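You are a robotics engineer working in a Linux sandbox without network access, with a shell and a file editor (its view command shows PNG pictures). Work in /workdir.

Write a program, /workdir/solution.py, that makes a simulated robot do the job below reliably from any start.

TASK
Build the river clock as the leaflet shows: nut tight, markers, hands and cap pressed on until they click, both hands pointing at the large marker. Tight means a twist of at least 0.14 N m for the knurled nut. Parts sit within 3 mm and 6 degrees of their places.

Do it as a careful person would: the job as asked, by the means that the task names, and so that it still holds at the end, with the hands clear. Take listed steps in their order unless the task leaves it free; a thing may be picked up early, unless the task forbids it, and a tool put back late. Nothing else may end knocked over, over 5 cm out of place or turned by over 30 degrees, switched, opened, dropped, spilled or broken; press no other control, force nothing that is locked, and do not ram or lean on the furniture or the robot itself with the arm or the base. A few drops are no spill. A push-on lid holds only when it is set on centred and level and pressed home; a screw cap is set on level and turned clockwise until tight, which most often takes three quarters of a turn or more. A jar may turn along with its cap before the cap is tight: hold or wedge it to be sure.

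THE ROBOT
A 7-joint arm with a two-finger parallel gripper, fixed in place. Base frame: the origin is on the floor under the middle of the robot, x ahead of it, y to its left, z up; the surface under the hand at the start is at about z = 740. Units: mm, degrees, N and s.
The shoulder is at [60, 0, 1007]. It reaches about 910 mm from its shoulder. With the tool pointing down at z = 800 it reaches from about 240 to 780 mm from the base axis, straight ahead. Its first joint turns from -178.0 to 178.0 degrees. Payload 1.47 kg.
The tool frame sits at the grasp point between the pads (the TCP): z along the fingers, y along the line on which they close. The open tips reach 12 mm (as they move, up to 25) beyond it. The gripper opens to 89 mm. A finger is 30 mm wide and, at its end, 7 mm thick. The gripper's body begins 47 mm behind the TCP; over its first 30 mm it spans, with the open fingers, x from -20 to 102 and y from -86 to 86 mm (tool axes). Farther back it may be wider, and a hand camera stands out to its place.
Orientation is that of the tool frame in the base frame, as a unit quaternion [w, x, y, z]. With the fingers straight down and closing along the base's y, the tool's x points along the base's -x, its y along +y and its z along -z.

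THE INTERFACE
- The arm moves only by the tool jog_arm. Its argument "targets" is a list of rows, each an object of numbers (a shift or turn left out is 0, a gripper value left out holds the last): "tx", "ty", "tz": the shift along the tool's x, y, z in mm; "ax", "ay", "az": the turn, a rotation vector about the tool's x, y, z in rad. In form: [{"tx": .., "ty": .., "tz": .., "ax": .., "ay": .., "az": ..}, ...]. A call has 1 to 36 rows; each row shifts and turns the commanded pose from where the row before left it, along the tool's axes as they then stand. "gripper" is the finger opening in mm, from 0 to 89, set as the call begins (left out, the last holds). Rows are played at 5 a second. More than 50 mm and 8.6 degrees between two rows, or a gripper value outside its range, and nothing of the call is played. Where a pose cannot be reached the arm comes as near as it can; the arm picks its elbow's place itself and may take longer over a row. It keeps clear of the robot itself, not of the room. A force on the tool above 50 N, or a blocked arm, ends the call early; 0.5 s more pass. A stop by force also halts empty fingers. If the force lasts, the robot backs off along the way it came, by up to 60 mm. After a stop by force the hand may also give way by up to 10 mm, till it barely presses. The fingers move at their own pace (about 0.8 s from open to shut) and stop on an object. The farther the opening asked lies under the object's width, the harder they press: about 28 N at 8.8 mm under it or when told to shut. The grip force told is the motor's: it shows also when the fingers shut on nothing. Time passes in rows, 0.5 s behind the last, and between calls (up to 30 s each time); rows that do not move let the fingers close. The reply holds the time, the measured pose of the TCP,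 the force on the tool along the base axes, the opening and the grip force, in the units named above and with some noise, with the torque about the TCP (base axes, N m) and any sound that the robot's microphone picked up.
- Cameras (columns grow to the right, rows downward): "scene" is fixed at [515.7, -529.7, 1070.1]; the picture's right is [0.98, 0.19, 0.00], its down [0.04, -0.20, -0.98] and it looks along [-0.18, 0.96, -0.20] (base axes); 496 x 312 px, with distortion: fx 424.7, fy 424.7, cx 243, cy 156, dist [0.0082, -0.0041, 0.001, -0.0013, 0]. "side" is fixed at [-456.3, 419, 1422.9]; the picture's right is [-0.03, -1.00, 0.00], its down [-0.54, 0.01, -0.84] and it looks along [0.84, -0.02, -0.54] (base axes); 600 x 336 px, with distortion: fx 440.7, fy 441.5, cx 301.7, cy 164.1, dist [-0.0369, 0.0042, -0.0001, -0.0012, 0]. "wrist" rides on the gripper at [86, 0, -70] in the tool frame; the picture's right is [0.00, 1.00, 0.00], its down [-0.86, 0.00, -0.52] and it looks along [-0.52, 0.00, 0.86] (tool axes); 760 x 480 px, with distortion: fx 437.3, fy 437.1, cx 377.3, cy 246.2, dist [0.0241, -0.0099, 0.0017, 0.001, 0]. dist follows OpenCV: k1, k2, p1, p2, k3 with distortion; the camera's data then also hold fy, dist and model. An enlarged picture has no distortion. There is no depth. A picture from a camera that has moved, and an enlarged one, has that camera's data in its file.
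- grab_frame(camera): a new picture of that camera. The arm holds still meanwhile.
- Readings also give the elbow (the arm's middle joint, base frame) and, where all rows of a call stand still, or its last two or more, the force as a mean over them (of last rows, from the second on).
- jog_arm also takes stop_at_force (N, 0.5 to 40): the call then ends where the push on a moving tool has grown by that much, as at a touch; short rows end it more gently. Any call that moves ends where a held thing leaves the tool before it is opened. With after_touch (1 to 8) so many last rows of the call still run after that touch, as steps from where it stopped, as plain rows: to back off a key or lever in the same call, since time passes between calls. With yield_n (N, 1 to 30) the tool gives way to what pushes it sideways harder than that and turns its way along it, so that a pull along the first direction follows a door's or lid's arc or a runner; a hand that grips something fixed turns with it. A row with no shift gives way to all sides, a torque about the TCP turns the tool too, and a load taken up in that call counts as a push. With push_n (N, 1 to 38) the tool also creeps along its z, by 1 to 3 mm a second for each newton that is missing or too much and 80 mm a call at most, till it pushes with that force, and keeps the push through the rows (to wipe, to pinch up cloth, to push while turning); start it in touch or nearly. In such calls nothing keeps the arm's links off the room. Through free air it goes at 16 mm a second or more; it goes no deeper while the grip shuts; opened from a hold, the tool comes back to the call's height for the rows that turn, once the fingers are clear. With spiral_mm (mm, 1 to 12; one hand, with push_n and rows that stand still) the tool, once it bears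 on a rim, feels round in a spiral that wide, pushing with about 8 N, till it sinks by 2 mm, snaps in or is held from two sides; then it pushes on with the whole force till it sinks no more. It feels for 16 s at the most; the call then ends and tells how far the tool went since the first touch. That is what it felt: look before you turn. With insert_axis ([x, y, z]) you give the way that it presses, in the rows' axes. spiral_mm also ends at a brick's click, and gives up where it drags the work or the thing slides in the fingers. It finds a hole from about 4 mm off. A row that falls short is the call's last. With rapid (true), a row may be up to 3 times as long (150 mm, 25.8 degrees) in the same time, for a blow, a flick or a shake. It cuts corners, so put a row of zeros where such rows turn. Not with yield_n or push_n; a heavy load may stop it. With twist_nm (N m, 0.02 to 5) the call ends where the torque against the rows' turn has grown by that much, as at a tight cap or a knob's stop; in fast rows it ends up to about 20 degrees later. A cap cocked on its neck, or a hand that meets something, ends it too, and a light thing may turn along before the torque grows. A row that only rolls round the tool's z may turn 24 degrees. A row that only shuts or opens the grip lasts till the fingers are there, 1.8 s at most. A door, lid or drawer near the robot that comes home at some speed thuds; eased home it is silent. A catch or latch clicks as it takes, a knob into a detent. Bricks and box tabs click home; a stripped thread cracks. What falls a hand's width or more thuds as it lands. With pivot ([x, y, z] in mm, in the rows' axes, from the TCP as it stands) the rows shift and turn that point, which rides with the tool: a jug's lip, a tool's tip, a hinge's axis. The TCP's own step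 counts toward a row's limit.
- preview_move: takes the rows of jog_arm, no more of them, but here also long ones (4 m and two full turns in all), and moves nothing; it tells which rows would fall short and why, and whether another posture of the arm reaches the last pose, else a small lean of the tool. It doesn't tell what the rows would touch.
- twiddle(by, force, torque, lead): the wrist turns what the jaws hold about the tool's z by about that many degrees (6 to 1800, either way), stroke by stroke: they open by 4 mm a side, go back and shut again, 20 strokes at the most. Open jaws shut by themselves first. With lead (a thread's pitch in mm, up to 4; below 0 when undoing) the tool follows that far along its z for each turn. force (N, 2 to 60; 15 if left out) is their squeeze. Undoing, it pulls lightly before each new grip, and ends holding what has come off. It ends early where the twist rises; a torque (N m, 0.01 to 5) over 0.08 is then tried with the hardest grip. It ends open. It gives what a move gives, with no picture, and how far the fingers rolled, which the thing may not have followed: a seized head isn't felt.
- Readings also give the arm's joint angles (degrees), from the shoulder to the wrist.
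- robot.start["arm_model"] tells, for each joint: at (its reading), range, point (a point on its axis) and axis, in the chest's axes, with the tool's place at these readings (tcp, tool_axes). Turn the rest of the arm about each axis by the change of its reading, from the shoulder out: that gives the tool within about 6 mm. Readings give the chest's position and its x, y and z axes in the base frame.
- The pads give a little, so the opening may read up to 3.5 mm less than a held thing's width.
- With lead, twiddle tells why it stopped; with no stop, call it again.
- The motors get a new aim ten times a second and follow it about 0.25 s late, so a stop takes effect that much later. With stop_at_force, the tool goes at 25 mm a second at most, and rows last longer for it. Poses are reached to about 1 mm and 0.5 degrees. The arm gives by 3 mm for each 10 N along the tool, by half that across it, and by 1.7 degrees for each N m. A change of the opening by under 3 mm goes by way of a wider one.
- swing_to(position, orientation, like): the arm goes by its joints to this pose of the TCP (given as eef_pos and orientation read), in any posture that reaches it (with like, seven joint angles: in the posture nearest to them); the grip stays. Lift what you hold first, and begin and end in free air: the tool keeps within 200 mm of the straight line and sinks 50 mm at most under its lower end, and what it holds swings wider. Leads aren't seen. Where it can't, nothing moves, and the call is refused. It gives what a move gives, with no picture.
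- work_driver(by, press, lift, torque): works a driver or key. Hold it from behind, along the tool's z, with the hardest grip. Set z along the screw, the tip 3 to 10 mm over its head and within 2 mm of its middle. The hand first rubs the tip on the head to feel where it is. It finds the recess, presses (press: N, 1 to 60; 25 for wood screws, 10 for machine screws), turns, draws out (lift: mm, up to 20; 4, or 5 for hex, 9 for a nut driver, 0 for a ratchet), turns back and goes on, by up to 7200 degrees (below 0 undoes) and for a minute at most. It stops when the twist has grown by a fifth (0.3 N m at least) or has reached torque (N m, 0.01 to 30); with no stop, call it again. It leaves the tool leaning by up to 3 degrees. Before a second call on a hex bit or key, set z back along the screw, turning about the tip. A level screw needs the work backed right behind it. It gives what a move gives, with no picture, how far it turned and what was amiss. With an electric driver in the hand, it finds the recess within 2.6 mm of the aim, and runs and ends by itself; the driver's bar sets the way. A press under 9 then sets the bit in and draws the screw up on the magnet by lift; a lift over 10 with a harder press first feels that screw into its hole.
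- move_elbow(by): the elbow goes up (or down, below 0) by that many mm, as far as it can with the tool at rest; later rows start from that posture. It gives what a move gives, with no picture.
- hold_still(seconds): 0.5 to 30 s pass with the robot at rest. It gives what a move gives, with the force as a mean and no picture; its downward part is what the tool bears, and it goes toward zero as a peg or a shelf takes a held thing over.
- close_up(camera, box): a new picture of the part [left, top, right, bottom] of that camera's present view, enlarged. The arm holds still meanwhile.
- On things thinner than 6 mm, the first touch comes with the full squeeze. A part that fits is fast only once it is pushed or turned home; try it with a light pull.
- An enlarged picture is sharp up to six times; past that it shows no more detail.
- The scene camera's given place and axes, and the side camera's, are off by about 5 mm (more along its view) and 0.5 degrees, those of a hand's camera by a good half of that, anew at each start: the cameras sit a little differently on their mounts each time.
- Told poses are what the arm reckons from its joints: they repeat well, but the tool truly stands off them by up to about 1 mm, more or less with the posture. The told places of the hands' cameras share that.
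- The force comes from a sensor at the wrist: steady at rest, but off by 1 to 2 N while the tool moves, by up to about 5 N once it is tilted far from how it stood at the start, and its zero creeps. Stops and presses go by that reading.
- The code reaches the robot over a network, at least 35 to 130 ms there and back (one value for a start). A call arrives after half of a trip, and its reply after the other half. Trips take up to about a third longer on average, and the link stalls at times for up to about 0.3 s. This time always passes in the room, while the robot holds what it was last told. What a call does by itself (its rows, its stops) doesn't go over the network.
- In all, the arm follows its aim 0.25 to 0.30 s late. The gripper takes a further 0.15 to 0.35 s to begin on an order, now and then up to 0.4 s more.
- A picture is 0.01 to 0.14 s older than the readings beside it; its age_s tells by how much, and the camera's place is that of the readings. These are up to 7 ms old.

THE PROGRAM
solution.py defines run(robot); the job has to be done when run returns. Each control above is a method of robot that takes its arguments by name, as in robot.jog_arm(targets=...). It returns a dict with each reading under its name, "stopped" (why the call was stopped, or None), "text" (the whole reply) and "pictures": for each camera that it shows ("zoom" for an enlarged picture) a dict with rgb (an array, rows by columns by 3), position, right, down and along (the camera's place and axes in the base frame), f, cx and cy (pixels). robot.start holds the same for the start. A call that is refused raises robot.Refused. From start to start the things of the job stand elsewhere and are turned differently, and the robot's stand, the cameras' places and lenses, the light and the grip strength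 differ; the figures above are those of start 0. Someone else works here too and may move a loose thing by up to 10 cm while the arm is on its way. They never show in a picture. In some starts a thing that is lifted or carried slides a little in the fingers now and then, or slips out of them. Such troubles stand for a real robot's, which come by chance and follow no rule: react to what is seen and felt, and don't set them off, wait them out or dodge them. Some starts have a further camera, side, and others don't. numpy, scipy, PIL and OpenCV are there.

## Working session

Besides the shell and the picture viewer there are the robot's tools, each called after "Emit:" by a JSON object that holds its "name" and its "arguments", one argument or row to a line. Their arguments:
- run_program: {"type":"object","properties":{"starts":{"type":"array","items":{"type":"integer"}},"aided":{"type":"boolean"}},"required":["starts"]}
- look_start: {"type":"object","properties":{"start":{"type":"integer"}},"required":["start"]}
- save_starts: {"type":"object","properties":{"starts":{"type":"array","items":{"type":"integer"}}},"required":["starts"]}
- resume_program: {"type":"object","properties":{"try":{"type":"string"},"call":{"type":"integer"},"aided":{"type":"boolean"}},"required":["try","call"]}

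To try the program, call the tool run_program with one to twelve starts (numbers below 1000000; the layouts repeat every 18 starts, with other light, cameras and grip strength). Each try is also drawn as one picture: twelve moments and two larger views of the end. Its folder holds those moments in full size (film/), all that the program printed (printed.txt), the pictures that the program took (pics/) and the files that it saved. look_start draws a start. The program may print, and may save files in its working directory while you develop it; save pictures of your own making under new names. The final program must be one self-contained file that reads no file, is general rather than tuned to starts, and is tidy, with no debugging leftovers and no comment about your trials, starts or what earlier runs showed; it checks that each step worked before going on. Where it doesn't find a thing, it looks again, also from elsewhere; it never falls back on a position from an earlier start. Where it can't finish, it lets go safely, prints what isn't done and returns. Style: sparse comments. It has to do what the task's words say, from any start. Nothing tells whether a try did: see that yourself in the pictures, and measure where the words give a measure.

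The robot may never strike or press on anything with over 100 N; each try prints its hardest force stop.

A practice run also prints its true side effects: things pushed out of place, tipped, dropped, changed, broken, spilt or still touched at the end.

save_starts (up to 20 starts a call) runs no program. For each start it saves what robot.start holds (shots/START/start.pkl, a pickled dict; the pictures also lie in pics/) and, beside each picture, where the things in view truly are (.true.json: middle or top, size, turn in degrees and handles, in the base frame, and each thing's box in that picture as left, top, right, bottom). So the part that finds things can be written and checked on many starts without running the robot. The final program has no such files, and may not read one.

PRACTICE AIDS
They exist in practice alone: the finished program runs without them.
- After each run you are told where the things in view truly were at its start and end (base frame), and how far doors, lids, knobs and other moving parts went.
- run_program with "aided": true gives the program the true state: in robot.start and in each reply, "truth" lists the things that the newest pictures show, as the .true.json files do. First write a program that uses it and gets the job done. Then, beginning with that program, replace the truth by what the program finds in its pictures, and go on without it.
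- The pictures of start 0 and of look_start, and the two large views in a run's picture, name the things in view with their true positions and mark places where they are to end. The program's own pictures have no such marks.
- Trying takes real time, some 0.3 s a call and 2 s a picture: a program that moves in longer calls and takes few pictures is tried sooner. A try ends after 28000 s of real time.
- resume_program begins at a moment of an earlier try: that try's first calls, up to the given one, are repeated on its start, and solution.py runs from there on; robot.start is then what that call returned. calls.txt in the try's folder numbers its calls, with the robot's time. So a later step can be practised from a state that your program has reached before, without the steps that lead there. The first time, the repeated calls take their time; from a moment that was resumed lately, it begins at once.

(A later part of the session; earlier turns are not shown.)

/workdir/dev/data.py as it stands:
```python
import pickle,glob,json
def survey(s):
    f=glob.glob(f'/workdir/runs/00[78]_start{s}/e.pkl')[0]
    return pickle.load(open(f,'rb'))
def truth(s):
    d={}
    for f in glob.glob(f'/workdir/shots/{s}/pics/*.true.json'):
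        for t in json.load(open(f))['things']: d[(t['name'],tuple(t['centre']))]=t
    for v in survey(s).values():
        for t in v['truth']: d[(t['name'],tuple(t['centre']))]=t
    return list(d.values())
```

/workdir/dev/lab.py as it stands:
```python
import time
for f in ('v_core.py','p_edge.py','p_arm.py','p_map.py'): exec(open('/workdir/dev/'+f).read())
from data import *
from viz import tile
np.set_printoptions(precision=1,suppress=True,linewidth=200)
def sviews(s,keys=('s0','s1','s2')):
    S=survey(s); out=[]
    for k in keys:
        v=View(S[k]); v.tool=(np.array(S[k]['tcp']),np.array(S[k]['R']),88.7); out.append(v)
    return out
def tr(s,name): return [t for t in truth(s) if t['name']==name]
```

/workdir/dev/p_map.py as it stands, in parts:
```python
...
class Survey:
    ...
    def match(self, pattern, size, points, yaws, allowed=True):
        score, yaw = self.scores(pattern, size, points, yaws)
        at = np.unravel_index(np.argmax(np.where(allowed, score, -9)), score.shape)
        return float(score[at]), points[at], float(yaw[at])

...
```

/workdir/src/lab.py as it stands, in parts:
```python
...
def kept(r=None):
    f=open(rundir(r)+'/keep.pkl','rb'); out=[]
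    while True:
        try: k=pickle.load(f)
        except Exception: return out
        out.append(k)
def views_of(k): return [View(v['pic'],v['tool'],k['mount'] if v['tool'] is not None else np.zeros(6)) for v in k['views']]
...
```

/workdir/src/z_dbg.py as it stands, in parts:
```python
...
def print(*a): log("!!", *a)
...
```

```bash
cd /workdir/runs; for r in 034_start* 035_start*; do echo $r $(grep -a 'mount' $r/log.txt | head -2 | cut -c1-170); done; grep -a '^\* \(locate\|face\|shaft\|jig\)' 034_start124/log.txt | cut -c1-160 | head -50
```

```text
034_start110 002_start0 003_start0 004_start0 005_start0 006_start0 007_start0 007_start1 007_start2 007_start4 007_start7 007_start9 008_start10 008_start11 008_start12 008_start13 008_start14 008_start15 008_start16 008_start17 008_start3 008_start5 008_start6 008_start8 009_start0 010_start0 011_start0 012_start0 013_start0 014_start0 015_start0 016_start0 017_start0 018_start0 019_start0 020_start0 021_start0 022_start0 022_start9 023_start14 023_start15 023_start16 023_start22 023_start9 024_start21 024_start23 024_start30 028_start108 028_start109 028_start110 028_start115 028_start116 028_start118 028_start119 028_start121 028_start124 028_start140 028_start148 028_start21 029_start108 029_start109 029_start118 029_start119 029_start124 029_start23 030_start21 031_start21 032_start21 033_start15 033_start9 034_start110 034_start115 034_start116 034_start119 034_start121 034_start124 034_start148 034_start21 035_start1 035_start11 035_start124 035_start148 035_start17 035_start5 036_start124 037_start124 038_start124 039_start124 040_start200 040_start201 face True 339.97,468.41,763.99 -45.13 [8, 8, 8, 8] TRUE-est 0.1,0.7,0.0 yaw -45.0 tilt 0 mount 1.351,1.570,4.524,0.047,-0.305,0.223 #171 297 roll<seat_nut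 484.4,314.8,813.6 y72.2,-0.2 d 0.1,0.1,1.0 F -0.3,-0.6,0.4 T 0.02,-0.08,-0.04 w 21.1 28 stopped in row 5: the torque grew by the amount asked; the
034_start115 002_start0 003_start0 004_start0 005_start0 006_start0 007_start0 007_start1 007_start2 007_start4 007_start7 007_start9 008_start10 008_start11 008_start12 008_start13 008_start14 008_start15 008_start16 008_start17 008_start3 008_start5 008_start6 008_start8 009_start0 010_start0 011_start0 012_start0 013_start0 014_start0 015_start0 016_start0 017_start0 018_start0 019_start0 020_start0 021_start0 022_start0 022_start9 023_start14 023_start15 023_start16 023_start22 023_start9 024_start21 024_start23 024_start30 028_start108 028_start109 028_start110 028_start115 028_start116 028_start118 028_start119 028_start121 028_start124 028_start140 028_start148 028_start21 029_start108 029_start109 029_start118 029_start119 029_start124 029_start23 030_start21 031_start21 032_start21 033_start15 033_start9 034_start110 034_start115 034_start116 034_start119 034_start121 034_start124 034_start148 034_start21 035_start1 035_start11 035_start124 035_start148 035_start17 035_start5 036_start124 037_start124 038_start124 039_start124 040_start200 040_start201 face True 258.54,357.68,763.98 -25.23 [8, 8, 8, 8] TRUE-est -0.9,0.3,0.0 yaw -25.0 tilt 0 mount 1.648,1.338,-1.019,-0.247,-0.135,0.107 #173 293 roll<seat_nut 484.6,314.4,813.2 y66.3,-0.0 d -0.6,-0.5,0.7 F 0.1,-0.6,-0.3 T 0.01,0.03,0.00 w 21.4 28 stopped in row 5: the torque grew by the amount asked; the
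034_start116 002_start0 003_start0 004_start0 005_start0 006_start0 007_start0 007_start1 007_start2 007_start4 007_start7 007_start9 008_start10 008_start11 008_start12 008_start13 008_start14 008_start15 008_start16 008_start17 008_start3 008_start5 008_start6 008_start8 009_start0 010_start0 011_start0 012_start0 013_start0 014_start0 015_start0 016_start0 017_start0 018_start0 019_start0 020_start0 021_start0 022_start0 022_start9 023_start14 023_start15 023_start16 023_start22 023_start9 024_start21 024_start23 024_start30 028_start108 028_start109 028_start110 028_start115 028_start116 028_start118 028_start119 028_start121 028_start124 028_start140 028_start148 028_start21 029_start108 029_start109 029_start118 029_start119 029_start124 029_start23 030_start21 031_start21 032_start21 033_start15 033_start9 034_start110 034_start115 034_start116 034_start119 034_start121 034_start124 034_start148 034_start21 035_start1 035_start11 035_start124 035_start148 035_start17 035_start5 036_start124 037_start124 038_start124 039_start124 040_start200 040_start201 face True 120.75,537.01,764.03 -53.46 [8, 8, 8, 8] TRUE-est -0.2,0.8,-0.0 yaw -54.0 tilt 0 mount -0.478,-0.463,2.919,0.140,-0.029,-0.166 #171 287 roll<seat_nut 342.7,384.2,812.8 y72.5,-0.3 d -1.5,-0.5,0.5 F -2.6,0.8,0.3 T 0.02,0.01,-0.11 w 21.2 27 stopped in row 6: the torque grew by the amount asked; the
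034_start119 002_start0 003_start0 004_start0 005_start0 006_start0 007_start0 007_start1 007_start2 007_start4 007_start7 007_start9 008_start10 008_start11 008_start12 008_start13 008_start14 008_start15 008_start16 008_start17 008_start3 008_start5 008_start6 008_start8 009_start0 010_start0 011_start0 012_start0 013_start0 014_start0 015_start0 016_start0 017_start0 018_start0 019_start0 020_start0 021_start0 022_start0 022_start9 023_start14 023_start15 023_start16 023_start22 023_start9 024_start21 024_start23 024_start30 028_start108 028_start109 028_start110 028_start115 028_start116 028_start118 028_start119 028_start121 028_start124 028_start140 028_start148 028_start21 029_start108 029_start109 029_start118 029_start119 029_start124 029_start23 030_start21 031_start21 032_start21 033_start15 033_start9 034_start110 034_start115 034_start116 034_start119 034_start121 034_start124 034_start148 034_start21 035_start1 035_start11 035_start124 035_start148 035_start17 035_start5 036_start124 037_start124 038_start124 039_start124 040_start200 040_start201 face True 277.23,491.69,764.03 -26.95 [6, 7, 7, 7] TRUE-est -1.7,0.4,-0.0 yaw -27.0 tilt 0 mount -2.303,0.402,4.442,-0.212,0.253,-0.338 #177 297 roll<seat_nut 415.1,384.5,813.4 y74.5,0.1 d -0.5,-0.1,0.8 F -0.6,-0.4,-0.3 T 0.07,0.03,-0.04 w 21.2 21 stopped in row 5: the torque grew by the amount asked; th
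034_start121 002_start0 003_start0 004_start0 005_start0 006_start0 007_start0 007_start1 007_start2 007_start4 007_start7 007_start9 008_start10 008_start11 008_start12 008_start13 008_start14 008_start15 008_start16 008_start17 008_start3 008_start5 008_start6 008_start8 009_start0 010_start0 011_start0 012_start0 013_start0 014_start0 015_start0 016_start0 017_start0 018_start0 019_start0 020_start0 021_start0 022_start0 022_start9 023_start14 023_start15 023_start16 023_start22 023_start9 024_start21 024_start23 024_start30 028_start108 028_start109 028_start110 028_start115 028_start116 028_start118 028_start119 028_start121 028_start124 028_start140 028_start148 028_start21 029_start108 029_start109 029_start118 029_start119 029_start124 029_start23 030_start21 031_start21 032_start21 033_start15 033_start9 034_start110 034_start115 034_start116 034_start119 034_start121 034_start124 034_start148 034_start21 035_start1 035_start11 035_start124 035_start148 035_start17 035_start5 036_start124 037_start124 038_start124 039_start124 040_start200 040_start201 face True 226.52,556.17,763.99 -9.48 [8, 8, 8, 8] TRUE-est -0.5,0.4,0.0 yaw -10.0 tilt 0 mount -2.436,4.414,0.446,0.272,-0.096,0.211 #134 217 roll<seat_nut 449.6,420.9,812.6 y73.7,-0.1 d 0.0,-0.1,0.3 F 0.1,0.0,-0.3 T -0.01,0.02,0.02 w 21.6 28 stopped in row 6: the torque grew by the amount asked; the
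034_start124 002_start0 003_start0 004_start0 005_start0 006_start0 007_start0 007_start1 007_start2 007_start4 007_start7 007_start9 008_start10 008_start11 008_start12 008_start13 008_start14 008_start15 008_start16 008_start17 008_start3 008_start5 008_start6 008_start8 009_start0 010_start0 011_start0 012_start0 013_start0 014_start0 015_start0 016_start0 017_start0 018_start0 019_start0 020_start0 021_start0 022_start0 022_start9 023_start14 023_start15 023_start16 023_start22 023_start9 024_start21 024_start23 024_start30 028_start108 028_start109 028_start110 028_start115 028_start116 028_start118 028_start119 028_start121 028_start124 028_start140 028_start148 028_start21 029_start108 029_start109 029_start118 029_start119 029_start124 029_start23 030_start21 031_start21 032_start21 033_start15 033_start9 034_start110 034_start115 034_start116 034_start119 034_start121 034_start124 034_start148 034_start21 035_start1 035_start11 035_start124 035_start148 035_start17 035_start5 036_start124 037_start124 038_start124 039_start124 040_start200 040_start201 face True 308.64,668.15,763.98 -24.52 [8, 6, 5, 8] TRUE-est 2.0,0.9,0.0 yaw -25.0 tilt 0 mount -1.540,-0.471,-2.472,-0.082,0.347,-0.111 #167 289 roll<seat_nut 448.1,491.7,811.7 y86.6,-0.0 d 0.6,-0.7,-0.3 F -0.2,0.5,0.0 T -0.07,-0.07,-0.07 w 21.3 27 stopped in row 5: the torque grew by the amount asked; t
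034_start148 002_start0 003_start0 004_start0 005_start0 006_start0 007_start0 007_start1 007_start2 007_start4 007_start7 007_start9 008_start10 008_start11 008_start12 008_start13 008_start14 008_start15 008_start16 008_start17 008_start3 008_start5 008_start6 008_start8 009_start0 010_start0 011_start0 012_start0 013_start0 014_start0 015_start0 016_start0 017_start0 018_start0 019_start0 020_start0 021_start0 022_start0 022_start9 023_start14 023_start15 023_start16 023_start22 023_start9 024_start21 024_start23 024_start30 028_start108 028_start109 028_start110 028_start115 028_start116 028_start118 028_start119 028_start121 028_start124 028_start140 028_start148 028_start21 029_start108 029_start109 029_start118 029_start119 029_start124 029_start23 030_start21 031_start21 032_start21 033_start15 033_start9 034_start110 034_start115 034_start116 034_start119 034_start121 034_start124 034_start148 034_start21 035_start1 035_start11 035_start124 035_start148 035_start17 035_start5 036_start124 037_start124 038_start124 039_start124 040_start200 040_start201 face True 441.58,512.51,763.98 -28.97 [8, 8, 8, 8] TRUE-est -0.2,-0.3,0.0 yaw -29.0 tilt 0 mount 0.055,0.777,-0.831,-0.120,0.115,0.130
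034_start21 002_start0 003_start0 004_start0 005_start0 006_start0 007_start0 007_start1 007_start2 007_start4 007_start7 007_start9 008_start10 008_start11 008_start12 008_start13 008_start14 008_start15 008_start16 008_start17 008_start3 008_start5 008_start6 008_start8 009_start0 010_start0 011_start0 012_start0 013_start0 014_start0 015_start0 016_start0 017_start0 018_start0 019_start0 020_start0 021_start0 022_start0 022_start9 023_start14 023_start15 023_start16 023_start22 023_start9 024_start21 024_start23 024_start30 028_start108 028_start109 028_start110 028_start115 028_start116 028_start118 028_start119 028_start121 028_start124 028_start140 028_start148 028_start21 029_start108 029_start109 029_start118 029_start119 029_start124 029_start23 030_start21 031_start21 032_start21 033_start15 033_start9 034_start110 034_start115 034_start116 034_start119 034_start121 034_start124 034_start148 034_start21 035_start1 035_start11 035_start124 035_start148 035_start17 035_start5 036_start124 037_start124 038_start124 039_start124 040_start200 040_start201 face True 341.14,555.27,763.99 -6.29 [8, 7, 7, 7] TRUE-est -1.7,0.3,0.0 yaw -6.0 tilt 0 mount -0.293,-2.243,-2.188,-0.069,-0.137,-0.111 #170 289 roll<seat_nut 485.6,385.0,812.7 y54.5,-0.1 d -0.1,-0.6,0.1 F 0.0,-0.2,1.2 T -0.04,-0.05,-0.12 w 21.2 21 stopped in row 6: the torque grew by the amount asked; t
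035_start1 002_start0 003_start0 004_start0 005_start0 006_start0 007_start0 007_start1 007_start2 007_start4 007_start7 007_start9 008_start10 008_start11 008_start12 008_start13 008_start14 008_start15 008_start16 008_start17 008_start3 008_start5 008_start6 008_start8 009_start0 010_start0 011_start0 012_start0 013_start0 014_start0 015_start0 016_start0 017_start0 018_start0 019_start0 020_start0 021_start0 022_start0 022_start9 023_start14 023_start15 023_start16 023_start22 023_start9 024_start21 024_start23 024_start30 028_start108 028_start109 028_start110 028_start115 028_start116 028_start118 028_start119 028_start121 028_start124 028_start140 028_start148 028_start21 029_start108 029_start109 029_start118 029_start119 029_start124 029_start23 030_start21 031_start21 032_start21 033_start15 033_start9 034_start110 034_start115 034_start116 034_start119 034_start121 034_start124 034_start148 034_start21 035_start1 035_start11 035_start124 035_start148 035_start17 035_start5 036_start124 037_start124 038_start124 039_start124 040_start200 040_start201 face True 174.74,493.95,764.00 -38.91 [8, 8, 8, 8] TRUE-est -0.2,-1.2,0.0 yaw -39.0 tilt 0 mount -0.797,1.334,1.108,-0.195,0.145,-0.001
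035_start11 002_start0 003_start0 004_start0 005_start0 006_start0 007_start0 007_start1 007_start2 007_start4 007_start7 007_start9 008_start10 008_start11 008_start12 008_start13 008_start14 008_start15 008_start16 008_start17 008_start3 008_start5 008_start6 008_start8 009_start0 010_start0 011_start0 012_start0 013_start0 014_start0 015_start0 016_start0 017_start0 018_start0 019_start0 020_start0 021_start0 022_start0 022_start9 023_start14 023_start15 023_start16 023_start22 023_start9 024_start21 024_start23 024_start30 028_start108 028_start109 028_start110 028_start115 028_start116 028_start118 028_start119 028_start121 028_start124 028_start140 028_start148 028_start21 029_start108 029_start109 029_start118 029_start119 029_start124 029_start23 030_start21 031_start21 032_start21 033_start15 033_start9 034_start110 034_start115 034_start116 034_start119 034_start121 034_start124 034_start148 034_start21 035_start1 035_start11 035_start124 035_start148 035_start17 035_start5 036_start124 037_start124 038_start124 039_start124 040_start200 040_start201 face True 275.77,491.94,764.02 -26.94 [6, 7, 7, 7] TRUE-est -0.3,0.2,-0.0 yaw -27.0 tilt 0 mount -0.109,0.234,4.441,0.105,-0.067,-0.252
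035_start124 002_start0 003_start0 004_start0 005_start0 006_start0 007_start0 007_start1 007_start2 007_start4 007_start7 007_start9 008_start10 008_start11 008_start12 008_start13 008_start14 008_start15 008_start16 008_start17 008_start3 008_start5 008_start6 008_start8 009_start0 010_start0 011_start0 012_start0 013_start0 014_start0 015_start0 016_start0 017_start0 018_start0 019_start0 020_start0 021_start0 022_start0 022_start9 023_start14 023_start15 023_start16 023_start22 023_start9 024_start21 024_start23 024_start30 028_start108 028_start109 028_start110 028_start115 028_start116 028_start118 028_start119 028_start121 028_start124 028_start140 028_start148 028_start21 029_start108 029_start109 029_start118 029_start119 029_start124 029_start23 030_start21 031_start21 032_start21 033_start15 033_start9 034_start110 034_start115 034_start116 034_start119 034_start121 034_start124 034_start148 034_start21 035_start1 035_start11 035_start124 035_start148 035_start17 035_start5 036_start124 037_start124 038_start124 039_start124 040_start200 040_start201 face True 308.66,668.18,763.98 -24.53 [8, 6, 5, 8] TRUE-est 2.0,0.8,0.0 yaw -25.0 tilt 0 mount -1.519,-0.671,-2.442,-0.127,0.335,-0.103
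035_start148 002_start0 003_start0 004_start0 005_start0 006_start0 007_start0 007_start1 007_start2 007_start4 007_start7 007_start9 008_start10 008_start11 008_start12 008_start13 008_start14 008_start15 008_start16 008_start17 008_start3 008_start5 008_start6 008_start8 009_start0 010_start0 011_start0 012_start0 013_start0 014_start0 015_start0 016_start0 017_start0 018_start0 019_start0 020_start0 021_start0 022_start0 022_start9 023_start14 023_start15 023_start16 023_start22 023_start9 024_start21 024_start23 024_start30 028_start108 028_start109 028_start110 028_start115 028_start116 028_start118 028_start119 028_start121 028_start124 028_start140 028_start148 028_start21 029_start108 029_start109 029_start118 029_start119 029_start124 029_start23 030_start21 031_start21 032_start21 033_start15 033_start9 034_start110 034_start115 034_start116 034_start119 034_start121 034_start124 034_start148 034_start21 035_start1 035_start11 035_start124 035_start148 035_start17 035_start5 036_start124 037_start124 038_start124 039_start124 040_start200 040_start201 face True 441.61,512.50,763.99 -29.01 [8, 8, 8, 7] TRUE-est -0.3,-0.3,0.0 yaw -29.0 tilt 0 mount 0.136,0.727,-0.774,-0.121,0.095,0.158 #367 737 _jog<roll 555.2,386.7,812.2 y65.5,0.1 d 0.0,-0.3,0.2 F -0.3,0.2,0.2 T -0.05,-0.05,-0.01 w 21.3 27 stopped in row 6: the torque grew by the amount asked; the com
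035_start17 002_start0 003_start0 004_start0 005_start0 006_start0 007_start0 007_start1 007_start2 007_start4 007_start7 007_start9 008_start10 008_start11 008_start12 008_start13 008_start14 008_start15 008_start16 008_start17 008_start3 008_start5 008_start6 008_start8 009_start0 010_start0 011_start0 012_start0 013_start0 014_start0 015_start0 016_start0 017_start0 018_start0 019_start0 020_start0 021_start0 022_start0 022_start9 023_start14 023_start15 023_start16 023_start22 023_start9 024_start21 024_start23 024_start30 028_start108 028_start109 028_start110 028_start115 028_start116 028_start118 028_start119 028_start121 028_start124 028_start140 028_start148 028_start21 029_start108 029_start109 029_start118 029_start119 029_start124 029_start23 030_start21 031_start21 032_start21 033_start15 033_start9 034_start110 034_start115 034_start116 034_start119 034_start121 034_start124 034_start148 034_start21 035_start1 035_start11 035_start124 035_start148 035_start17 035_start5 036_start124 037_start124 038_start124 039_start124 040_start200 040_start201 face True 195.48,518.06,763.99 -18.34 [8, 8, 8, 8] TRUE-est -1.2,0.7,0.0 yaw -18.0 tilt 0 mount -1.145,-2.478,-3.037,0.135,0.073,-0.193 #277 486 _jog<roll 343.8,385.3,812.5 y-24.2,0.0 d 0.1,-0.8,0.1 F 0.2,-0.7,0.5 T -0.01,-0.08,-0.14 w 21.2 26 stopped in row 10: the torque grew by the amount asked; the c
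035_start5 002_start0 003_start0 004_start0 005_start0 006_start0 007_start0 007_start1 007_start2 007_start4 007_start7 007_start9 008_start10 008_start11 008_start12 008_start13 008_start14 008_start15 008_start16 008_start17 008_start3 008_start5 008_start6 008_start8 009_start0 010_start0 011_start0 012_start0 013_start0 014_start0 015_start0 016_start0 017_start0 018_start0 019_start0 020_start0 021_start0 022_start0 022_start9 023_start14 023_start15 023_start16 023_start22 023_start9 024_start21 024_start23 024_start30 028_start108 028_start109 028_start110 028_start115 028_start116 028_start118 028_start119 028_start121 028_start124 028_start140 028_start148 028_start21 029_start108 029_start109 029_start118 029_start119 029_start124 029_start23 030_start21 031_start21 032_start21 033_start15 033_start9 034_start110 034_start115 034_start116 034_start119 034_start121 034_start124 034_start148 034_start21 035_start1 035_start11 035_start124 035_start148 035_start17 035_start5 036_start124 037_start124 038_start124 039_start124 040_start200 040_start201 face True 163.64,553.57,763.99 -70.70 [8, 8, 8, 8] TRUE-est 0.2,-0.4,0.0 yaw -71.0 tilt 0 mount 2.302,0.533,-2.934,0.098,0.002,0.224
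* face True 308.64,668.15,763.98 -24.52 [8, 6, 5, 8] TRUE-est 2.0,0.9,0.0 yaw -25.0 tilt 0 mount -1.540,-0.471,-2.472,-0.082,0.347,-0.111
* jig 446.52,490.84,751.05 -44.80
* locate True movement 643.9,103.3,739.3 37.0 axis 0.0,0.0,1.0 TRUE-est 1.1,-0.3,0.7 yaw 37.0 tilt 0
* face True 308.59,668.34,764.02 -24.53 [7] TRUE-est 2.1,0.7,-0.0 yaw -25.0 tilt 0
* face True 308.29,666.83,762.44 -24.55 [8] TRUE-est 2.4,2.2,1.6 yaw -25.0 tilt 0
* face True 447.91,492.37,770.26 -41.79 [8] TRUE-est 1.4,0.5,-0.3 yaw -42.0 tilt 0
* shaft 447.55,492.21,751.05 0.83 TRUE-est 1.5,-0.2,0.9 yaw 45.0 tilt 0
* locate True washer 614.2,176.6,765.9 0.0 axis 0.0,0.0,1.0 TRUE-est 1.8,-0.6,0.1 yaw -135.0 tilt 0
* shaft 447.36,492.13,751.05 0.88 TRUE-est 1.6,-0.1,0.9 yaw 45.0 tilt 0
* shaft 447.48,492.37,751.05 0.79 TRUE-est 1.5,-0.4,0.9 yaw 45.0 tilt 0
* locate True nut 637.2,397.5,739.2 0.0 axis 0.0,0.0,1.0 TRUE-est 1.8,0.5,0.8 yaw 148.0 tilt 0
* shaft 447.51,491.42,751.05 0.68 TRUE-est 1.5,0.6,0.9 yaw 44.0 tilt 0
* face True 447.59,491.80,770.34 -44.28 [8] TRUE-est 1.6,0.2,-0.3 yaw -44.0 tilt 0
* face True 447.85,491.87,770.22 -44.29 [8] TRUE-est 1.3,0.2,-0.2 yaw -44.0 tilt 0
* locate True cap 529.8,342.8,740.8 0.0 axis 0.0,0.0,1.0 TRUE-est 2.2,0.2,-0.8 yaw -136.0 tilt 0
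* locate True large marker 530.9,259.9,750.5 0.0 axis 0.0,0.0,1.0 TRUE-est 1.1,0.1,-0.5 yaw -135.0 tilt 0
* locate True small marker 465.0,253.7,740.7 0.0 axis 0.0,0.0,1.0 TRUE-est 1.0,0.3,-0.7 yaw 88.0 tilt 0
* face True 447.69,491.59,770.45 -44.13 [8] TRUE-est 1.5,0.5,-0.4 yaw -44.0 tilt 0
* locate True small marker 424.5,287.1,740.5 0.0 axis 0.0,0.0,1.0 TRUE-est 1.5,-0.1,-0.5 yaw -16.0 tilt 0
* face True 447.80,491.86,770.50 -44.12 [8] TRUE-est 1.4,0.2,-0.5 yaw -44.0 tilt 0
* locate True small marker 699.8,231.5,740.3 0.0 axis 0.0,0.0,1.0 TRUE-est 1.2,-0.5,-0.3 yaw -62.0 tilt 0
* face True 447.45,491.85,770.39 -43.77 [8] TRUE-est 1.7,0.2,-0.4 yaw -44.0 tilt 0
* locate True large marker 530.9,259.5,750.0 0.0 axis 0.0,0.0,1.0 TRUE-est 1.1,0.5,-0.0 yaw -135.0 tilt 0
* face True 447.97,492.44,770.33 -42.91 [8] TRUE-est 2.3,-0.5,-0.3 yaw -43.0 tilt 0
* shaft 448.05,492.15,751.05 0.73 TRUE-est 1.0,-0.2,0.9 yaw 45.0 tilt 0
* locate True hour hand 633.7,324.3,740.3 6.0 axis 0.0,0.0,1.0 TRUE-est 1.4,0.2,-0.3 yaw -84.0 tilt 0
* face True 448.21,492.34,770.23 -42.88 [8] TRUE-est 1.0,0.6,-0.2 yaw -43.0 tilt 0
* shaft 447.84,491.97,751.05 0.77 TRUE-est 1.2,0.0,0.9 yaw 45.0 tilt 0
* locate True minute hand 744.6,381.6,741.4 73.8 axis 0.0,0.0,1.0 TRUE-est 2.3,0.3,-1.4 yaw -16.0 tilt 0
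* face True 447.85,492.72,770.66 -42.87 [8] TRUE-est 1.4,0.3,-0.7 yaw -43.0 tilt 0
* shaft 447.55,492.23,751.05 0.74 TRUE-est 1.5,-0.2,0.9 yaw 45.0 tilt 0
* locate True minute hand 747.4,383.5,741.7 73.3 axis 0.0,0.0,1.0 TRUE-est 2.1,-0.6,-1.7 yaw -17.0 tilt 0
* face True 447.99,492.37,770.78 -42.86 [8] TRUE-est 1.3,0.6,-0.8 yaw -43.0 tilt 0
* shaft 447.65,492.44,751.05 0.77 TRUE-est 1.4,-0.4,0.9 yaw 45.0 tilt 0
* locate True minute hand 749.1,385.0,741.8 73.6 axis 0.0,0.0,1.0 TRUE-est 2.4,-0.0,-1.8 yaw -17.0 tilt 0
* face True 448.40,493.61,772.54 -42.86 [8] TRUE-est 0.8,-0.6,-2.5 yaw -43.0 tilt 0
* shaft 448.07,492.85,751.05 0.81 TRUE-est 0.9,-0.9,0.9 yaw 45.0 tilt 0
* locate True minute hand 751.8,386.4,746.9 75.1 axis 0.0,0.0,1.0 TRUE-est 1.5,0.4,-6.9 yaw -15.0 tilt 0
* face True 448.47,493.31,772.92 -42.85 [8] TRUE-est 0.8,-0.3,-2.9 yaw -43.0 tilt 0
* shaft 448.10,492.70,751.05 0.61 TRUE-est 0.9,-0.7,0.9 yaw 45.0 tilt 0
* locate True minute hand 752.2,385.8,747.7 75.2 axis 0.0,0.0,1.0 TRUE-est 1.1,-0.1,-7.7 yaw -15.0 tilt 0
* face True 448.35,493.43,772.74 -42.84 [8] TRUE-est 0.9,-0.5,-2.7 yaw -43.0 tilt 0
* shaft 448.04,492.81,751.05 0.60 TRUE-est 1.0,-0.8,0.9 yaw 45.0 tilt 0
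* locate True minute hand 752.0,385.8,747.5 75.1 axis 0.0,0.0,1.0 TRUE-est 1.3,-0.1,-7.5 yaw -15.0 tilt 0
```

```bash
cd /workdir/runs; n=$(grep -an 'locate True minute hand 749.1' 034_start124/log.txt | cut -d: -f1); sed -n "$n,$((n+42))p" 034_start124/log.txt | grep -av '^    ' | cut -c1-190; ls 034_start124; ls 034_start124/pics | tail -3; cat 034_start124/pics/$(ls 034_start124/pics | grep json | tail -1)
```

```text
* locate True minute hand 749.1,385.0,741.8 73.6 axis 0.0,0.0,1.0 TRUE-est 2.4,-0.0,-1.8 yaw -17.0 tilt 0
 #370 593 go<take 749.7,385.5,779.2 y29.3,22.0 d -0.2,0.1,-0.5 F -0.1,0.9,1.4 T -0.15,0.05,-0.04 w 26.7 0
 #371 594 feel<take 749.5,385.3,773.1 y29.3,22.0 d -0.4,-0.1,-0.2 F 0.0,0.9,1.6 T -0.16,0.07,-0.04 w 26.7 0
 #372 596 grip<take 749.7,385.2,774.2 y29.3,22.0 d -0.2,-0.2,0.9 F 0.0,0.8,2.5 T -0.15,0.09,-0.04 w 0.0 22
!! minute hand: the fingers missed the minute hand
 #373 597 grip<get_free 749.4,385.1,772.7 y29.3,22.0 d -0.3,-0.1,-1.5 F -0.2,0.8,2.6 T -0.15,0.03,-0.05 w 9.9 0
 #374 599 get_free<persist 749.7,385.5,813.6 y29.3,22.0 d 0.0,0.3,-0.6 F 0.0,1.0,1.2 T -0.17,0.06,-0.05 w 9.9 0
 #375 602 go<survey 683.1,203.0,1135.4 y45.3,31.0 d 0.5,0.1,-0.6 F -0.4,1.0,1.4 T -0.16,0.09,-0.05 w 88.8 0
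 #377 604 go<survey 505.8,379.0,1136.6 y45.2,30.9 d 0.6,-0.0,0.6 F -0.3,1.3,1.4 T -0.19,0.10,-0.05 w 88.8 0
 #379 607 go<survey 321.1,562.5,1135.8 y45.1,30.9 d 0.3,0.3,-0.2 F -0.1,1.4,1.3 T -0.18,0.07,-0.06 w 88.8 0
parts 1.9s
 #381 613 go<sight_face 465.0,508.7,899.3 y45.3,0.0 d -0.4,-0.7,-0.4 F -0.1,0.7,0.0 T -0.08,-0.04,0.00 w 79.5 0
* face True 448.40,493.61,772.54 -42.86 [8] TRUE-est 0.8,-0.6,-2.5 yaw -43.0 tilt 0
 #383 616 go<close_ups 448.9,491.7,873.5 y115.2,0.0 d 0.3,0.5,0.3 F -0.2,0.7,0.3 T -0.08,-0.03,0.01 w 49.5 0
 #385 619 go<close_ups 447.4,491.3,874.1 y45.1,0.1 d 0.6,0.2,0.9 F -0.3,0.4,0.3 T -0.07,-0.04,0.01 w 49.5 0
* shaft 448.07,492.85,751.05 0.81 TRUE-est 0.9,-0.9,0.9 yaw 45.0 tilt 0
 #387 623 go<close_ups 708.1,337.9,809.1 y99.1,31.9 d -0.5,0.0,-0.2 F 0.5,0.9,-0.6 T 0.01,0.09,0.06 w 39.6 0
 #389 626 go<close_ups 720.5,384.2,808.6 y29.1,32.1 d -0.2,-0.7,-0.7 F 0.3,0.9,1.8 T -0.15,0.15,-0.04 w 39.6 0
* locate True minute hand 751.8,386.4,746.9 75.1 axis 0.0,0.0,1.0 TRUE-est 1.5,0.4,-6.9 yaw -15.0 tilt 0
 #391 628 go<take 747.7,384.3,785.3 y29.2,32.1 d -0.7,-0.2,0.6 F 0.4,1.2,1.7 T -0.19,0.16,-0.06 w 26.7 0
 #392 630 feel<take 748.9,383.9,778.3 y29.1,32.1 d 0.5,-0.6,-0.4 F 0.3,1.2,1.6 T -0.20,0.15,-0.07 w 26.7 0
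 #393 631 grip<take 748.9,383.8,778.3 y29.1,32.1 d 0.5,-0.7,-0.4 F 0.2,1.2,1.8 T -0.21,0.17,-0.06 w 0.0 23
!! minute hand: the fingers missed the minute hand
 #394 632 grip<get_free 748.9,383.8,778.2 y29.1,32.1 d 0.0,0.0,-0.1 F 0.2,1.2,1.9 T -0.20,0.15,-0.07 w 9.9 0
 #395 634 get_free<persist 748.1,384.4,818.6 y29.1,32.0 d -0.8,0.6,0.3 F 0.1,1.2,1.8 T -0.19,0.13,-0.07 w 9.9 0
 #396 638 go<survey 682.6,105.2,1138.0 y45.2,30.8 d -0.4,1.3,2.0 F 0.0,1.1,1.4 T -0.18,0.11,-0.03 w 88.8 0
 #398 640 go<survey 505.5,280.9,1135.7 y45.3,30.8 d -0.1,0.9,-0.3 F 0.2,1.3,1.3 T -0.17,0.11,-0.03 w 88.8 0
 #400 643 go<survey 321.2,463.6,1135.8 y45.2,30.7 d 0.1,0.3,-0.2 F 0.2,1.4,1.3 T -0.19,0.13,-0.03 w 88.8 0
calls.txt
film
film.png
keep.pkl
log.txt
pics
printed.txt
solution.py
478_zoom.png
480_zoom.json
480_zoom.png
{"position": [752.6, 400.8, 913.3], "right": [0.4864, -0.8737, -0.0029], "down": [-0.8736, -0.4862, -0.0186], "along": [0.0149, 0.0116, -0.9998], "f": 1032.9, "cx": 378.6, "cy": 239.0, "age_s": 0.017}
```

```bash
cd /workdir/runs; grep -a '^\* \(locate\|face\|DROP\|STEP\)' 035_start124/log.txt | cut -c1-130 | head -40
```

```text
* face True 308.66,668.18,763.98 -24.53 [8, 6, 5, 8] TRUE-est 2.0,0.8,0.0 yaw -25.0 tilt 0 mount -1.519,-0.671,-2.442,-0.127,0.335
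* locate True movement 644.0,103.2,739.2 36.9 axis 0.0,0.0,1.0 TRUE-est 1.0,-0.2,0.8 yaw 37.0 tilt 0
* DROPPED movement 1 22
* locate True movement 622.6,172.6,739.9 46.9 axis 0.0,0.0,1.0 TRUE-est 1.4,-0.6,0.1 yaw 46.0 tilt 0
* STEP OK movement
* face True 308.72,668.34,763.85 -24.54 [7] TRUE-est 2.0,0.7,0.1 yaw -25.0 tilt 0
* face True 308.01,666.65,762.69 -24.55 [8] TRUE-est 2.7,2.4,1.3 yaw -25.0 tilt 0
* face True 447.68,492.87,770.43 -41.68 [8] TRUE-est 1.6,0.0,-0.4 yaw -42.0 tilt 0
* face True 448.03,492.73,770.55 -42.58 [8] TRUE-est 1.2,0.3,-0.6 yaw -43.0 tilt 0
* face True 448.01,492.70,770.35 -43.18 [8] TRUE-est 1.2,0.3,-0.3 yaw -43.0 tilt 0
* STEP OK face
* locate True washer 587.7,219.9,766.0 0.0 axis 0.0,0.0,1.0 TRUE-est 1.3,0.1,0.0 yaw -133.0 tilt 0
* DROPPED washer 6 15
* locate True washer 515.3,355.6,739.3 0.0 axis 0.0,0.0,1.0 TRUE-est 1.7,0.4,0.7 yaw -135.0 tilt 0
* locate False washer 382.2,531.5,784.3 0.0 axis 0.0,0.0,1.0 TRUE-est 132.8,-175.5,-44.3 yaw -136.0 tilt 0
* locate True washer 514.2,356.4,741.9 0.0 axis 0.0,0.0,1.0 TRUE-est 0.8,-0.4,-1.9 yaw -136.0 tilt 0
* STEP FAILED washer the washer could not be fitted
* locate True nut 638.2,398.3,742.3 0.0 axis 0.0,0.0,1.0 TRUE-est 0.8,-0.3,-2.3 yaw 148.0 tilt 0
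* DROPPED nut 14 18
* locate True nut 464.5,480.9,794.8 30.1 axis 0.9,0.5,0.0 TRUE-est 4.5,1.1,-10.8 yaw -106.0 tilt 0
* locate False nut 466.2,479.5,784.3 0.0 axis 0.0,0.0,1.0 TRUE-est 2.8,2.5,-0.3 yaw -106.0 tilt 0
* locate False nut 466.2,479.5,784.3 0.0 axis 0.0,0.0,1.0 TRUE-est 2.8,2.5,-0.3 yaw -106.0 tilt 0
* STEP FAILED nut the nut could not be fitted
* face True 448.37,493.69,773.04 -43.16 [8] TRUE-est 0.9,-0.7,-3.0 yaw -43.0 tilt 0
* locate True cap 530.5,342.4,751.2 0.0 axis 0.0,-0.0,-1.0 TRUE-est 0.5,-1.4,-11.2 yaw -136.0 tilt 0
* locate True large marker 502.2,301.7,752.6 0.0 axis 0.0,0.0,1.0 TRUE-est 0.8,-0.7,-2.6 yaw -133.0 tilt 0
* locate True small marker 465.6,254.6,742.1 0.0 axis 0.0,0.0,1.0 TRUE-est 0.4,-0.6,-2.1 yaw 88.0 tilt 0
* DROPPED marker at 3 0 11
* face True 448.33,493.63,773.04 -43.15 [8] TRUE-est 0.9,-0.7,-3.0 yaw -43.0 tilt 0
* locate True small marker 425.3,287.6,742.2 0.0 axis 0.0,0.0,1.0 TRUE-est 0.7,-0.6,-2.2 yaw -16.0 tilt 0
* STEP OK marker at 3
* face True 448.35,493.44,772.73 -43.03 [8] TRUE-est 0.9,-0.5,-2.7 yaw -43.0 tilt 0
* locate True small marker 465.2,254.6,742.8 0.0 axis 0.0,0.0,1.0 TRUE-est 0.8,-0.6,-2.8 yaw 89.0 tilt 0
* DROPPED marker at 6 8 10
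* face True 448.78,493.43,772.95 -43.02 [8] TRUE-est 0.5,-0.5,-3.0 yaw -43.0 tilt 0
* locate False stud 408.2,487.5,786.7 0.0 axis 0.0,0.0,1.0 
* locate True small marker 405.0,445.1,793.0 18.7 axis 0.9,0.3,0.0 TRUE-est 9.0,1.9,-10.0 yaw 110.0 tilt 90
* locate True small marker 383.6,337.0,747.7 -0.1 axis 1.0,-0.0,0.0 TRUE-est 9.4,-0.0,-8.7 yaw 90.0 tilt 90
* locate True small marker 450.5,427.4,786.7 0.0 axis 0.0,0.0,1.0 TRUE-est 1.5,-0.4,-2.7 yaw 83.0 tilt 0
* STEP OK marker at 6
```

```bash
cd /workdir/src; cat > q.py <<'E'
from lab import *
np.set_printoptions(precision=2)
last=None
for i,k in enumerate(kept('034_start124')):
    v=views_of(k)[-1]; p,a,w=v.tool
    s=((v.told[0]-p)@a, k['mount'])
    if i<3 or i>46: print(i,k['name'][:18],*s, v.f.round(1), v.c)
E
python3 q.py | head -24
```

```text
0 survey [ 85.59  -0.18 -69.29] [-1.54 -0.47 -2.47 -0.08  0.35 -0.11] [437.3 437.1] [377.3 246.2]
1 prepare [ 86.06  -0.09 -69.03] [-1.54 -0.47 -2.47 -0.08  0.35 -0.11] [723.9 723.9] [376.9 236.8]
2 locate movement [ 85.77  -0.17 -68.86] [-1.54 -0.47 -2.47 -0.08  0.35 -0.11] [885.2 885.2] [380.  239.2]
47 survey [ 85.59   0.14 -69.52] [-1.54 -0.47 -2.47 -0.08  0.35 -0.11] [437.3 437.1] [377.3 246.2]
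48 look_at_shaft [ 86.02  -0.12 -68.67] [-1.54 -0.47 -2.47 -0.08  0.35 -0.11] [1562.2 1562.2] [375.9 236.8]
49 locate minute hand [ 85.85   0.01 -69.51] [-1.54 -0.47 -2.47 -0.08  0.35 -0.11] [1032.2 1032.2] [382.1 241.3]
50 survey [ 85.49  -0.35 -69.35] [-1.54 -0.47 -2.47 -0.08  0.35 -0.11] [437.3 437.1] [377.3 246.2]
51 look_at_shaft [ 86.04   0.04 -69.04] [-1.54 -0.47 -2.47 -0.08  0.35 -0.11] [1552.5 1552.5] [374.2 238.5]
52 locate minute hand [ 85.47   0.23 -69.31] [-1.54 -0.47 -2.47 -0.08  0.35 -0.11] [1032.9 1032.9] [378.6 239. ]
53 survey [ 85.73  -0.33 -69.43] [-1.54 -0.47 -2.47 -0.08  0.35 -0.11] [437.3 437.1] [377.3 246.2]
54 look_at_shaft [ 85.97  -0.06 -68.93] [-1.54 -0.47 -2.47 -0.08  0.35 -0.11] [1547.7 1547.7] [372.5 238.5]
55 locate minute hand [ 85.46   0.1  -69.37] [-1.54 -0.47 -2.47 -0.08  0.35 -0.11] [1032.9 1032.9] [378.6 239. ]
```

```bash
cd /workdir/runs; cat > /workdir/src/q2.py <<'E'
import sys,re,glob
for f in sorted(glob.glob('/workdir/runs/03[345]_*/log.txt')):
    t=0; out=[]
    for l in open(f,errors='ignore'):
        m=re.match(r' #(\d+) (\d+)',l)
        if m: t=int(m.group(2))
        m=re.match(r'\* face True.*TRUE-est (\S+),(\S+),(\S+) ',l)
        if m: out.append('%d:%s'%(t,m.group(3)))
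    print(f.split('/')[3],' '.join(out[3:][:22]))
E
python3 /workdir/src/q2.py; grep -a -n 'locate.*washer\|locate True nut 638' 035_start124/log.txt | cut -c1-60
```

```text
033_start15 144:0.1 340:0.2 342:0.5 375:0.2 402:0.0 471:0.1 496:-0.2 535:0.3
033_start9 122:0.4 331:0.1 332:0.1 376:0.4 404:0.4 439:0.2 521:0.2 578:0.5
034_start110 128:-0.1 335:-0.0 336:-0.1 374:-0.1 469:-0.1 513:-0.1 566:-0.1 597:0.1 636:-0.2 674:-0.1
034_start115 124:-0.0 330:-0.2 331:-0.2 372:-0.3 399:-0.2 428:0.0 455:-0.1 500:0.2 590:0.1
034_start116 118:0.3 323:-0.0 325:-0.2 367:-0.2 407:-0.3 465:-0.4 499:-1.3 529:-1.4 557:-1.2 612:-1.4
034_start119 134:-0.1 332:0.0 334:0.1 368:-0.8 423:-0.4 451:-0.3 483:-0.1 512:-0.1 550:-0.1
034_start121 142:-0.2 360:-0.0 361:-0.1 388:-0.1 430:-0.2 460:-0.1 488:-0.1 523:-0.0
034_start124 124:-0.3 326:-0.3 327:-0.2 370:-0.4 399:-0.5 431:-0.4 460:-0.3 500:-0.2 539:-0.7 578:-0.8 613:-2.5 649:-2.9 686:-2.7
034_start148 
034_start21 130:0.0 396:0.3 398:0.2 426:0.2 466:0.2 496:-0.1 525:0.2 579:-0.1
035_start1 
035_start11 
035_start124 165:-0.4 175:-0.6 186:-0.3 507:-3.0 559:-3.0 587:-2.7 628:-3.0 732:-2.8 776:-2.7 849:-3.0 877:-2.9 918:-2.6 1003:-2.7 1048:-2.4 1090:-2.6 1127:-2.6 1165:-2.7
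035_start148 190:0.3 772:0.3 774:0.3 828:0.2 855:0.4 896:0.4 923:0.4 963:0.5 1111:0.6 1232:0.6 1268:0.5 1294:0.5 1341:0.5 1493:0.4 1622:0.5 1689:0.7 1827:0.9
035_start17 183:0.1 525:0.2 527:0.3 619:0.1 670:0.3 731:0.2 774:0.1 840:0.2 882:0.2 967:0.2 1018:0.7 1142:0.2 1193:0.3 1240:0.2
035_start5 219:-0.1 229:-0.1 551:-0.1 617:-0.1 647:0.0 688:0.2 766:-0.1 790:0.1 832:-0.1 862:0.1 904:0.0 936:0.1 952:-0.0 998:-0.1 1040:-0.1 1065:0.0 1106:0.0 1153:-0.1
131:* locate True washer 587.7,219.9,766.0 0.0 axis 0.0,0.0,
171:* locate True washer 515.3,355.6,739.3 0.0 axis 0.0,0.0,
204:* locate False washer 382.2,531.5,784.3 0.0 axis 0.0,0.0
226:* locate True washer 514.2,356.4,741.9 0.0 axis 0.0,0.0,
240:* locate True nut 638.2,398.3,742.3 0.0 axis 0.0,0.0,1.0
```

```bash
cd /workdir/runs; for r in 034_start124 035_start124; do echo $r; grep -a 'snap' $r/log.txt | grep -a '^ #' | cut -c1-120 | head -5;  grep -a '^\* took small\|^\* hold small' $r/log.txt | head -6 | cut -c1-120; done; head -5 034_start124/calls.txt | cut -c1-200; sed -n 168,226p 035_start124/log.txt | grep -av '^    ' | cut -c1-130
```

```text
034_start124
 #218 360 feel<lower 492.5,447.9,811.4 y46.1,0.2 d 0.3,-0.6,2.7 F -0.2,0.7,0.6 T -0.11,-0.07,0.01 w 12.0 28 heard: snap 
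 #239 389 feel<lower 405.3,447.5,810.9 y46.0,-0.1 d 0.4,0.0,2.1 F 0.0,0.7,-0.2 T -0.07,0.00,0.01 w 12.0 28 heard: snap s
 #261 421 feel<lower 403.5,534.9,810.8 y45.9,-0.3 d 0.2,-0.1,2.3 F 0.4,-0.3,0.0 T -0.02,-0.07,0.02 w 12.3 28 heard: snap
 #282 449 feel<lower 489.8,535.8,813.6 y46.1,0.0 d -0.6,-0.9,5.1 F -1.1,-0.6,-2.8 T -0.05,-0.05,0.03 w 16.5 28 heard: sn
 #310 489 lower<press_home 447.7,491.5,824.8 y46.8,0.6 d -0.4,-0.9,-7.6 F -1.6,-1.3,3.8 T -0.10,-0.09,0.00 w 15.9 28 the
* hold small marker 0.1,0.0,34.7 slide,turn 0.7,0.0 TRUE-est 1.6,-0.1,-0.7 yaw 88.0 tilt 0
* took small marker 465.0,253.7,775.3 yaw 32 lean 0 w 12/25
* hold small marker 0.1,0.0,34.7 slide,turn 0.9,0.0 TRUE-est 1.0,-0.2,-0.8 yaw 102.0 tilt 0
* hold small marker -0.6,0.0,34.6 slide,turn 0.5,0.0 TRUE-est 0.9,0.6,-0.5 yaw -16.0 tilt 1
* took small marker 424.5,287.1,775.1 yaw 38 lean 0 w 12/25
* hold small marker -0.6,0.0,34.6 slide,turn 0.8,0.0 TRUE-est 1.8,-0.1,-0.1 yaw -8.0 tilt 1
035_start124
 #302 578 _jog<feel 493.9,451.1,813.1 y-42.9,0.2 d 0.3,-0.1,1.8 F -0.3,0.8,1.0 T -0.08,-0.07,0.01 w 12.0 28 heard: snap 
 #388 721 _jog<lower 406.6,447.6,812.8 y47.0,-0.1 d 0.5,-0.4,-6.9 F -1.9,-1.5,5.5 T -0.12,0.01,0.03 w 12.0 28 the tool w
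 #472 867 _jog<feel 403.0,535.4,813.4 y47.4,-0.1 d 0.4,-0.1,1.7 F 0.4,0.0,0.7 T -0.01,0.05,0.03 w 12.3 28 heard: snap st
 #549 993 _jog<feel 490.5,539.9,813.8 y47.2,0.1 d 0.3,0.0,2.4 F 0.0,-0.3,0.8 T -0.11,0.01,0.04 w 16.5 28 heard: snap sto
 #602 1073 _jog<feel 448.1,493.0,826.5 y48.2,-0.0 d 0.2,-0.4,6.2 F -0.4,-0.8,0.2 T -0.13,-0.01,0.01 w 15.9 28 heard: sna
* hold small marker -0.6,-0.0,34.9 slide,turn 5.2,0.0 TRUE-est 0.6,-0.9,-2.1 yaw 88.0 tilt 1
* took small marker 465.6,254.6,776.7 yaw 32 lean 0 w 12/25
* hold small marker -0.1,-0.0,34.5 slide,turn 0.2,0.0 TRUE-est 0.3,-0.1,-2.2 yaw -16.0 tilt 1
* took small marker 425.3,287.6,776.8 yaw 38 lean 0 w 12/25
* hold small marker -0.1,-0.0,34.5 slide,turn 0.4,0.0 TRUE-est 0.9,-0.7,-2.6 yaw -97.0 tilt 0
* hold small marker 0.1,0.0,34.5 slide,turn 1.2,0.0 TRUE-est 0.7,-1.4,-2.8 yaw 89.0 tilt 1
1 0.1 s grab_frame
2 1.4 s jog_arm
3 5.2 s swing_to
4 5.3 s grab_frame
5 8.6 s jog_arm
* washer on False 0.41
 #134 239 _jog<go 512.4,354.6,812.8 y28.0,0.1 d -0.6,0.1,-0.3 F -0.1,0.3,0.2 T -0.05,-0.03,0.01 w 39.9 0
 #136 242 _jog<go 515.1,353.9,812.6 y98.1,0.2 d 0.3,-0.2,-0.5 F -0.2,0.2,0.2 T -0.06,-0.01,0.01 w 39.9 0
* locate True washer 515.3,355.6,739.3 0.0 axis 0.0,0.0,1.0 TRUE-est 1.7,0.4,0.7 yaw -135.0 tilt 0
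 #138 244 _jog<go 514.4,362.5,770.8 y98.0,0.1 d 0.0,-0.1,-0.1 F -0.2,0.2,0.0 T -0.05,-0.03,0.01 w 32.1 0
 #139 246 _jog<feel 514.2,362.7,763.5 y98.0,0.1 d -0.2,0.1,2.9 F -0.3,0.0,0.9 T -0.05,-0.01,0.01 w 32.1 0 stopped in row 6: TOUCH
 #140 247 _jog<take 514.1,362.6,764.7 y98.0,0.1 d -0.1,-0.1,0.2 F -0.2,0.2,0.2 T -0.04,-0.05,0.01 w 32.1 0
 #141 249 _jog<grip 514.0,362.7,764.8 y98.0,-0.3 d -0.2,0.0,0.3 F -0.3,0.1,0.6 T -0.03,-0.04,0.01 w 0.0 22
!! washer: the fingers missed the washer
 #142 250 _jog<grip 514.4,362.9,765.2 y98.0,-0.3 d 0.4,0.2,0.4 F 0.1,0.2,1.3 T -0.06,-0.03,0.01 w 9.6 0
 #143 252 _jog<get_free 513.7,362.1,804.9 y98.0,-0.3 d -0.3,-0.6,0.1 F -0.1,0.1,0.2 T -0.04,-0.02,0.01 w 9.9 0
 #144 256 _jog<go 681.7,200.1,1135.4 y45.3,31.2 d -0.9,-2.8,-0.6 F 0.3,0.6,1.2 T -0.13,0.08,-0.02 w 88.8 0
 #146 259 _jog<go 505.5,378.8,1135.6 y45.1,31.5 d 0.2,-0.3,-0.4 F 0.0,1.0,0.8 T -0.13,0.09,-0.02 w 88.8 0
 #148 261 _jog<go 321.2,562.4,1135.7 y45.1,31.0 d 0.4,0.1,-0.3 F 0.2,1.0,1.0 T -0.11,0.08,-0.02 w 88.8 0
parts 7.1s
 #150 273 _jog<go 446.8,492.2,873.2 y-24.8,0.1 d 0.9,-0.4,0.2 F -0.0,0.3,-0.2 T -0.08,-0.04,0.01 w 49.5 0
 #152 276 _jog<go 446.3,491.8,872.7 y45.4,0.2 d -0.3,0.8,-0.3 F -0.2,0.2,0.1 T -0.02,-0.03,0.01 w 49.5 0
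* shaft 447.52,492.32,750.91 0.88 TRUE-est 1.5,-0.3,1.1 yaw 135.0 tilt 0
* washer on False 0.41
 #154 279 _jog<go 366.0,534.4,856.0 y-11.3,11.8 d 0.0,0.0,0.4 F -0.3,0.3,1.0 T -0.05,-0.03,0.00 w 39.6 0
 #156 282 _jog<go 374.1,517.0,855.3 y58.5,11.9 d 0.1,-0.3,-0.3 F -0.0,0.5,0.4 T -0.08,0.05,0.00 w 39.6 0
* locate False washer 382.2,531.5,784.3 0.0 axis 0.0,0.0,1.0 TRUE-est 132.8,-175.5,-44.3 yaw -136.0 tilt 0
 #158 292 _jog<go 683.6,104.2,1135.8 y45.3,30.8 d 0.6,0.3,-0.2 F 0.2,0.7,1.0 T -0.15,0.07,-0.04 w 88.8 0
 #160 294 _jog<go 505.7,280.4,1136.1 y45.2,30.7 d 0.1,0.3,0.1 F 0.0,1.1,0.8 T -0.13,0.10,-0.02 w 88.8 0
 #162 297 _jog<go 321.0,463.9,1136.1 y45.2,31.2 d -0.1,0.6,0.1 F -0.1,1.2,0.8 T -0.13,0.08,-0.03 w 88.8 0
parts 5.1s
 #164 307 _jog<go 494.5,351.8,811.2 y13.0,12.1 d 0.3,0.4,-0.0 F 0.2,0.6,0.4 T -0.09,-0.02,-0.01 w 40.5 0
 #166 311 _jog<go 508.9,339.1,811.2 y83.4,12.2 d 0.3,-0.0,-0.0 F 0.0,0.6,-0.2 T -0.06,-0.01,0.00 w 40.5 0
* locate True washer 514.2,356.4,741.9 0.0 axis 0.0,0.0,1.0 TRUE-est 0.8,-0.4,-1.9 yaw -136.0 tilt 0
```

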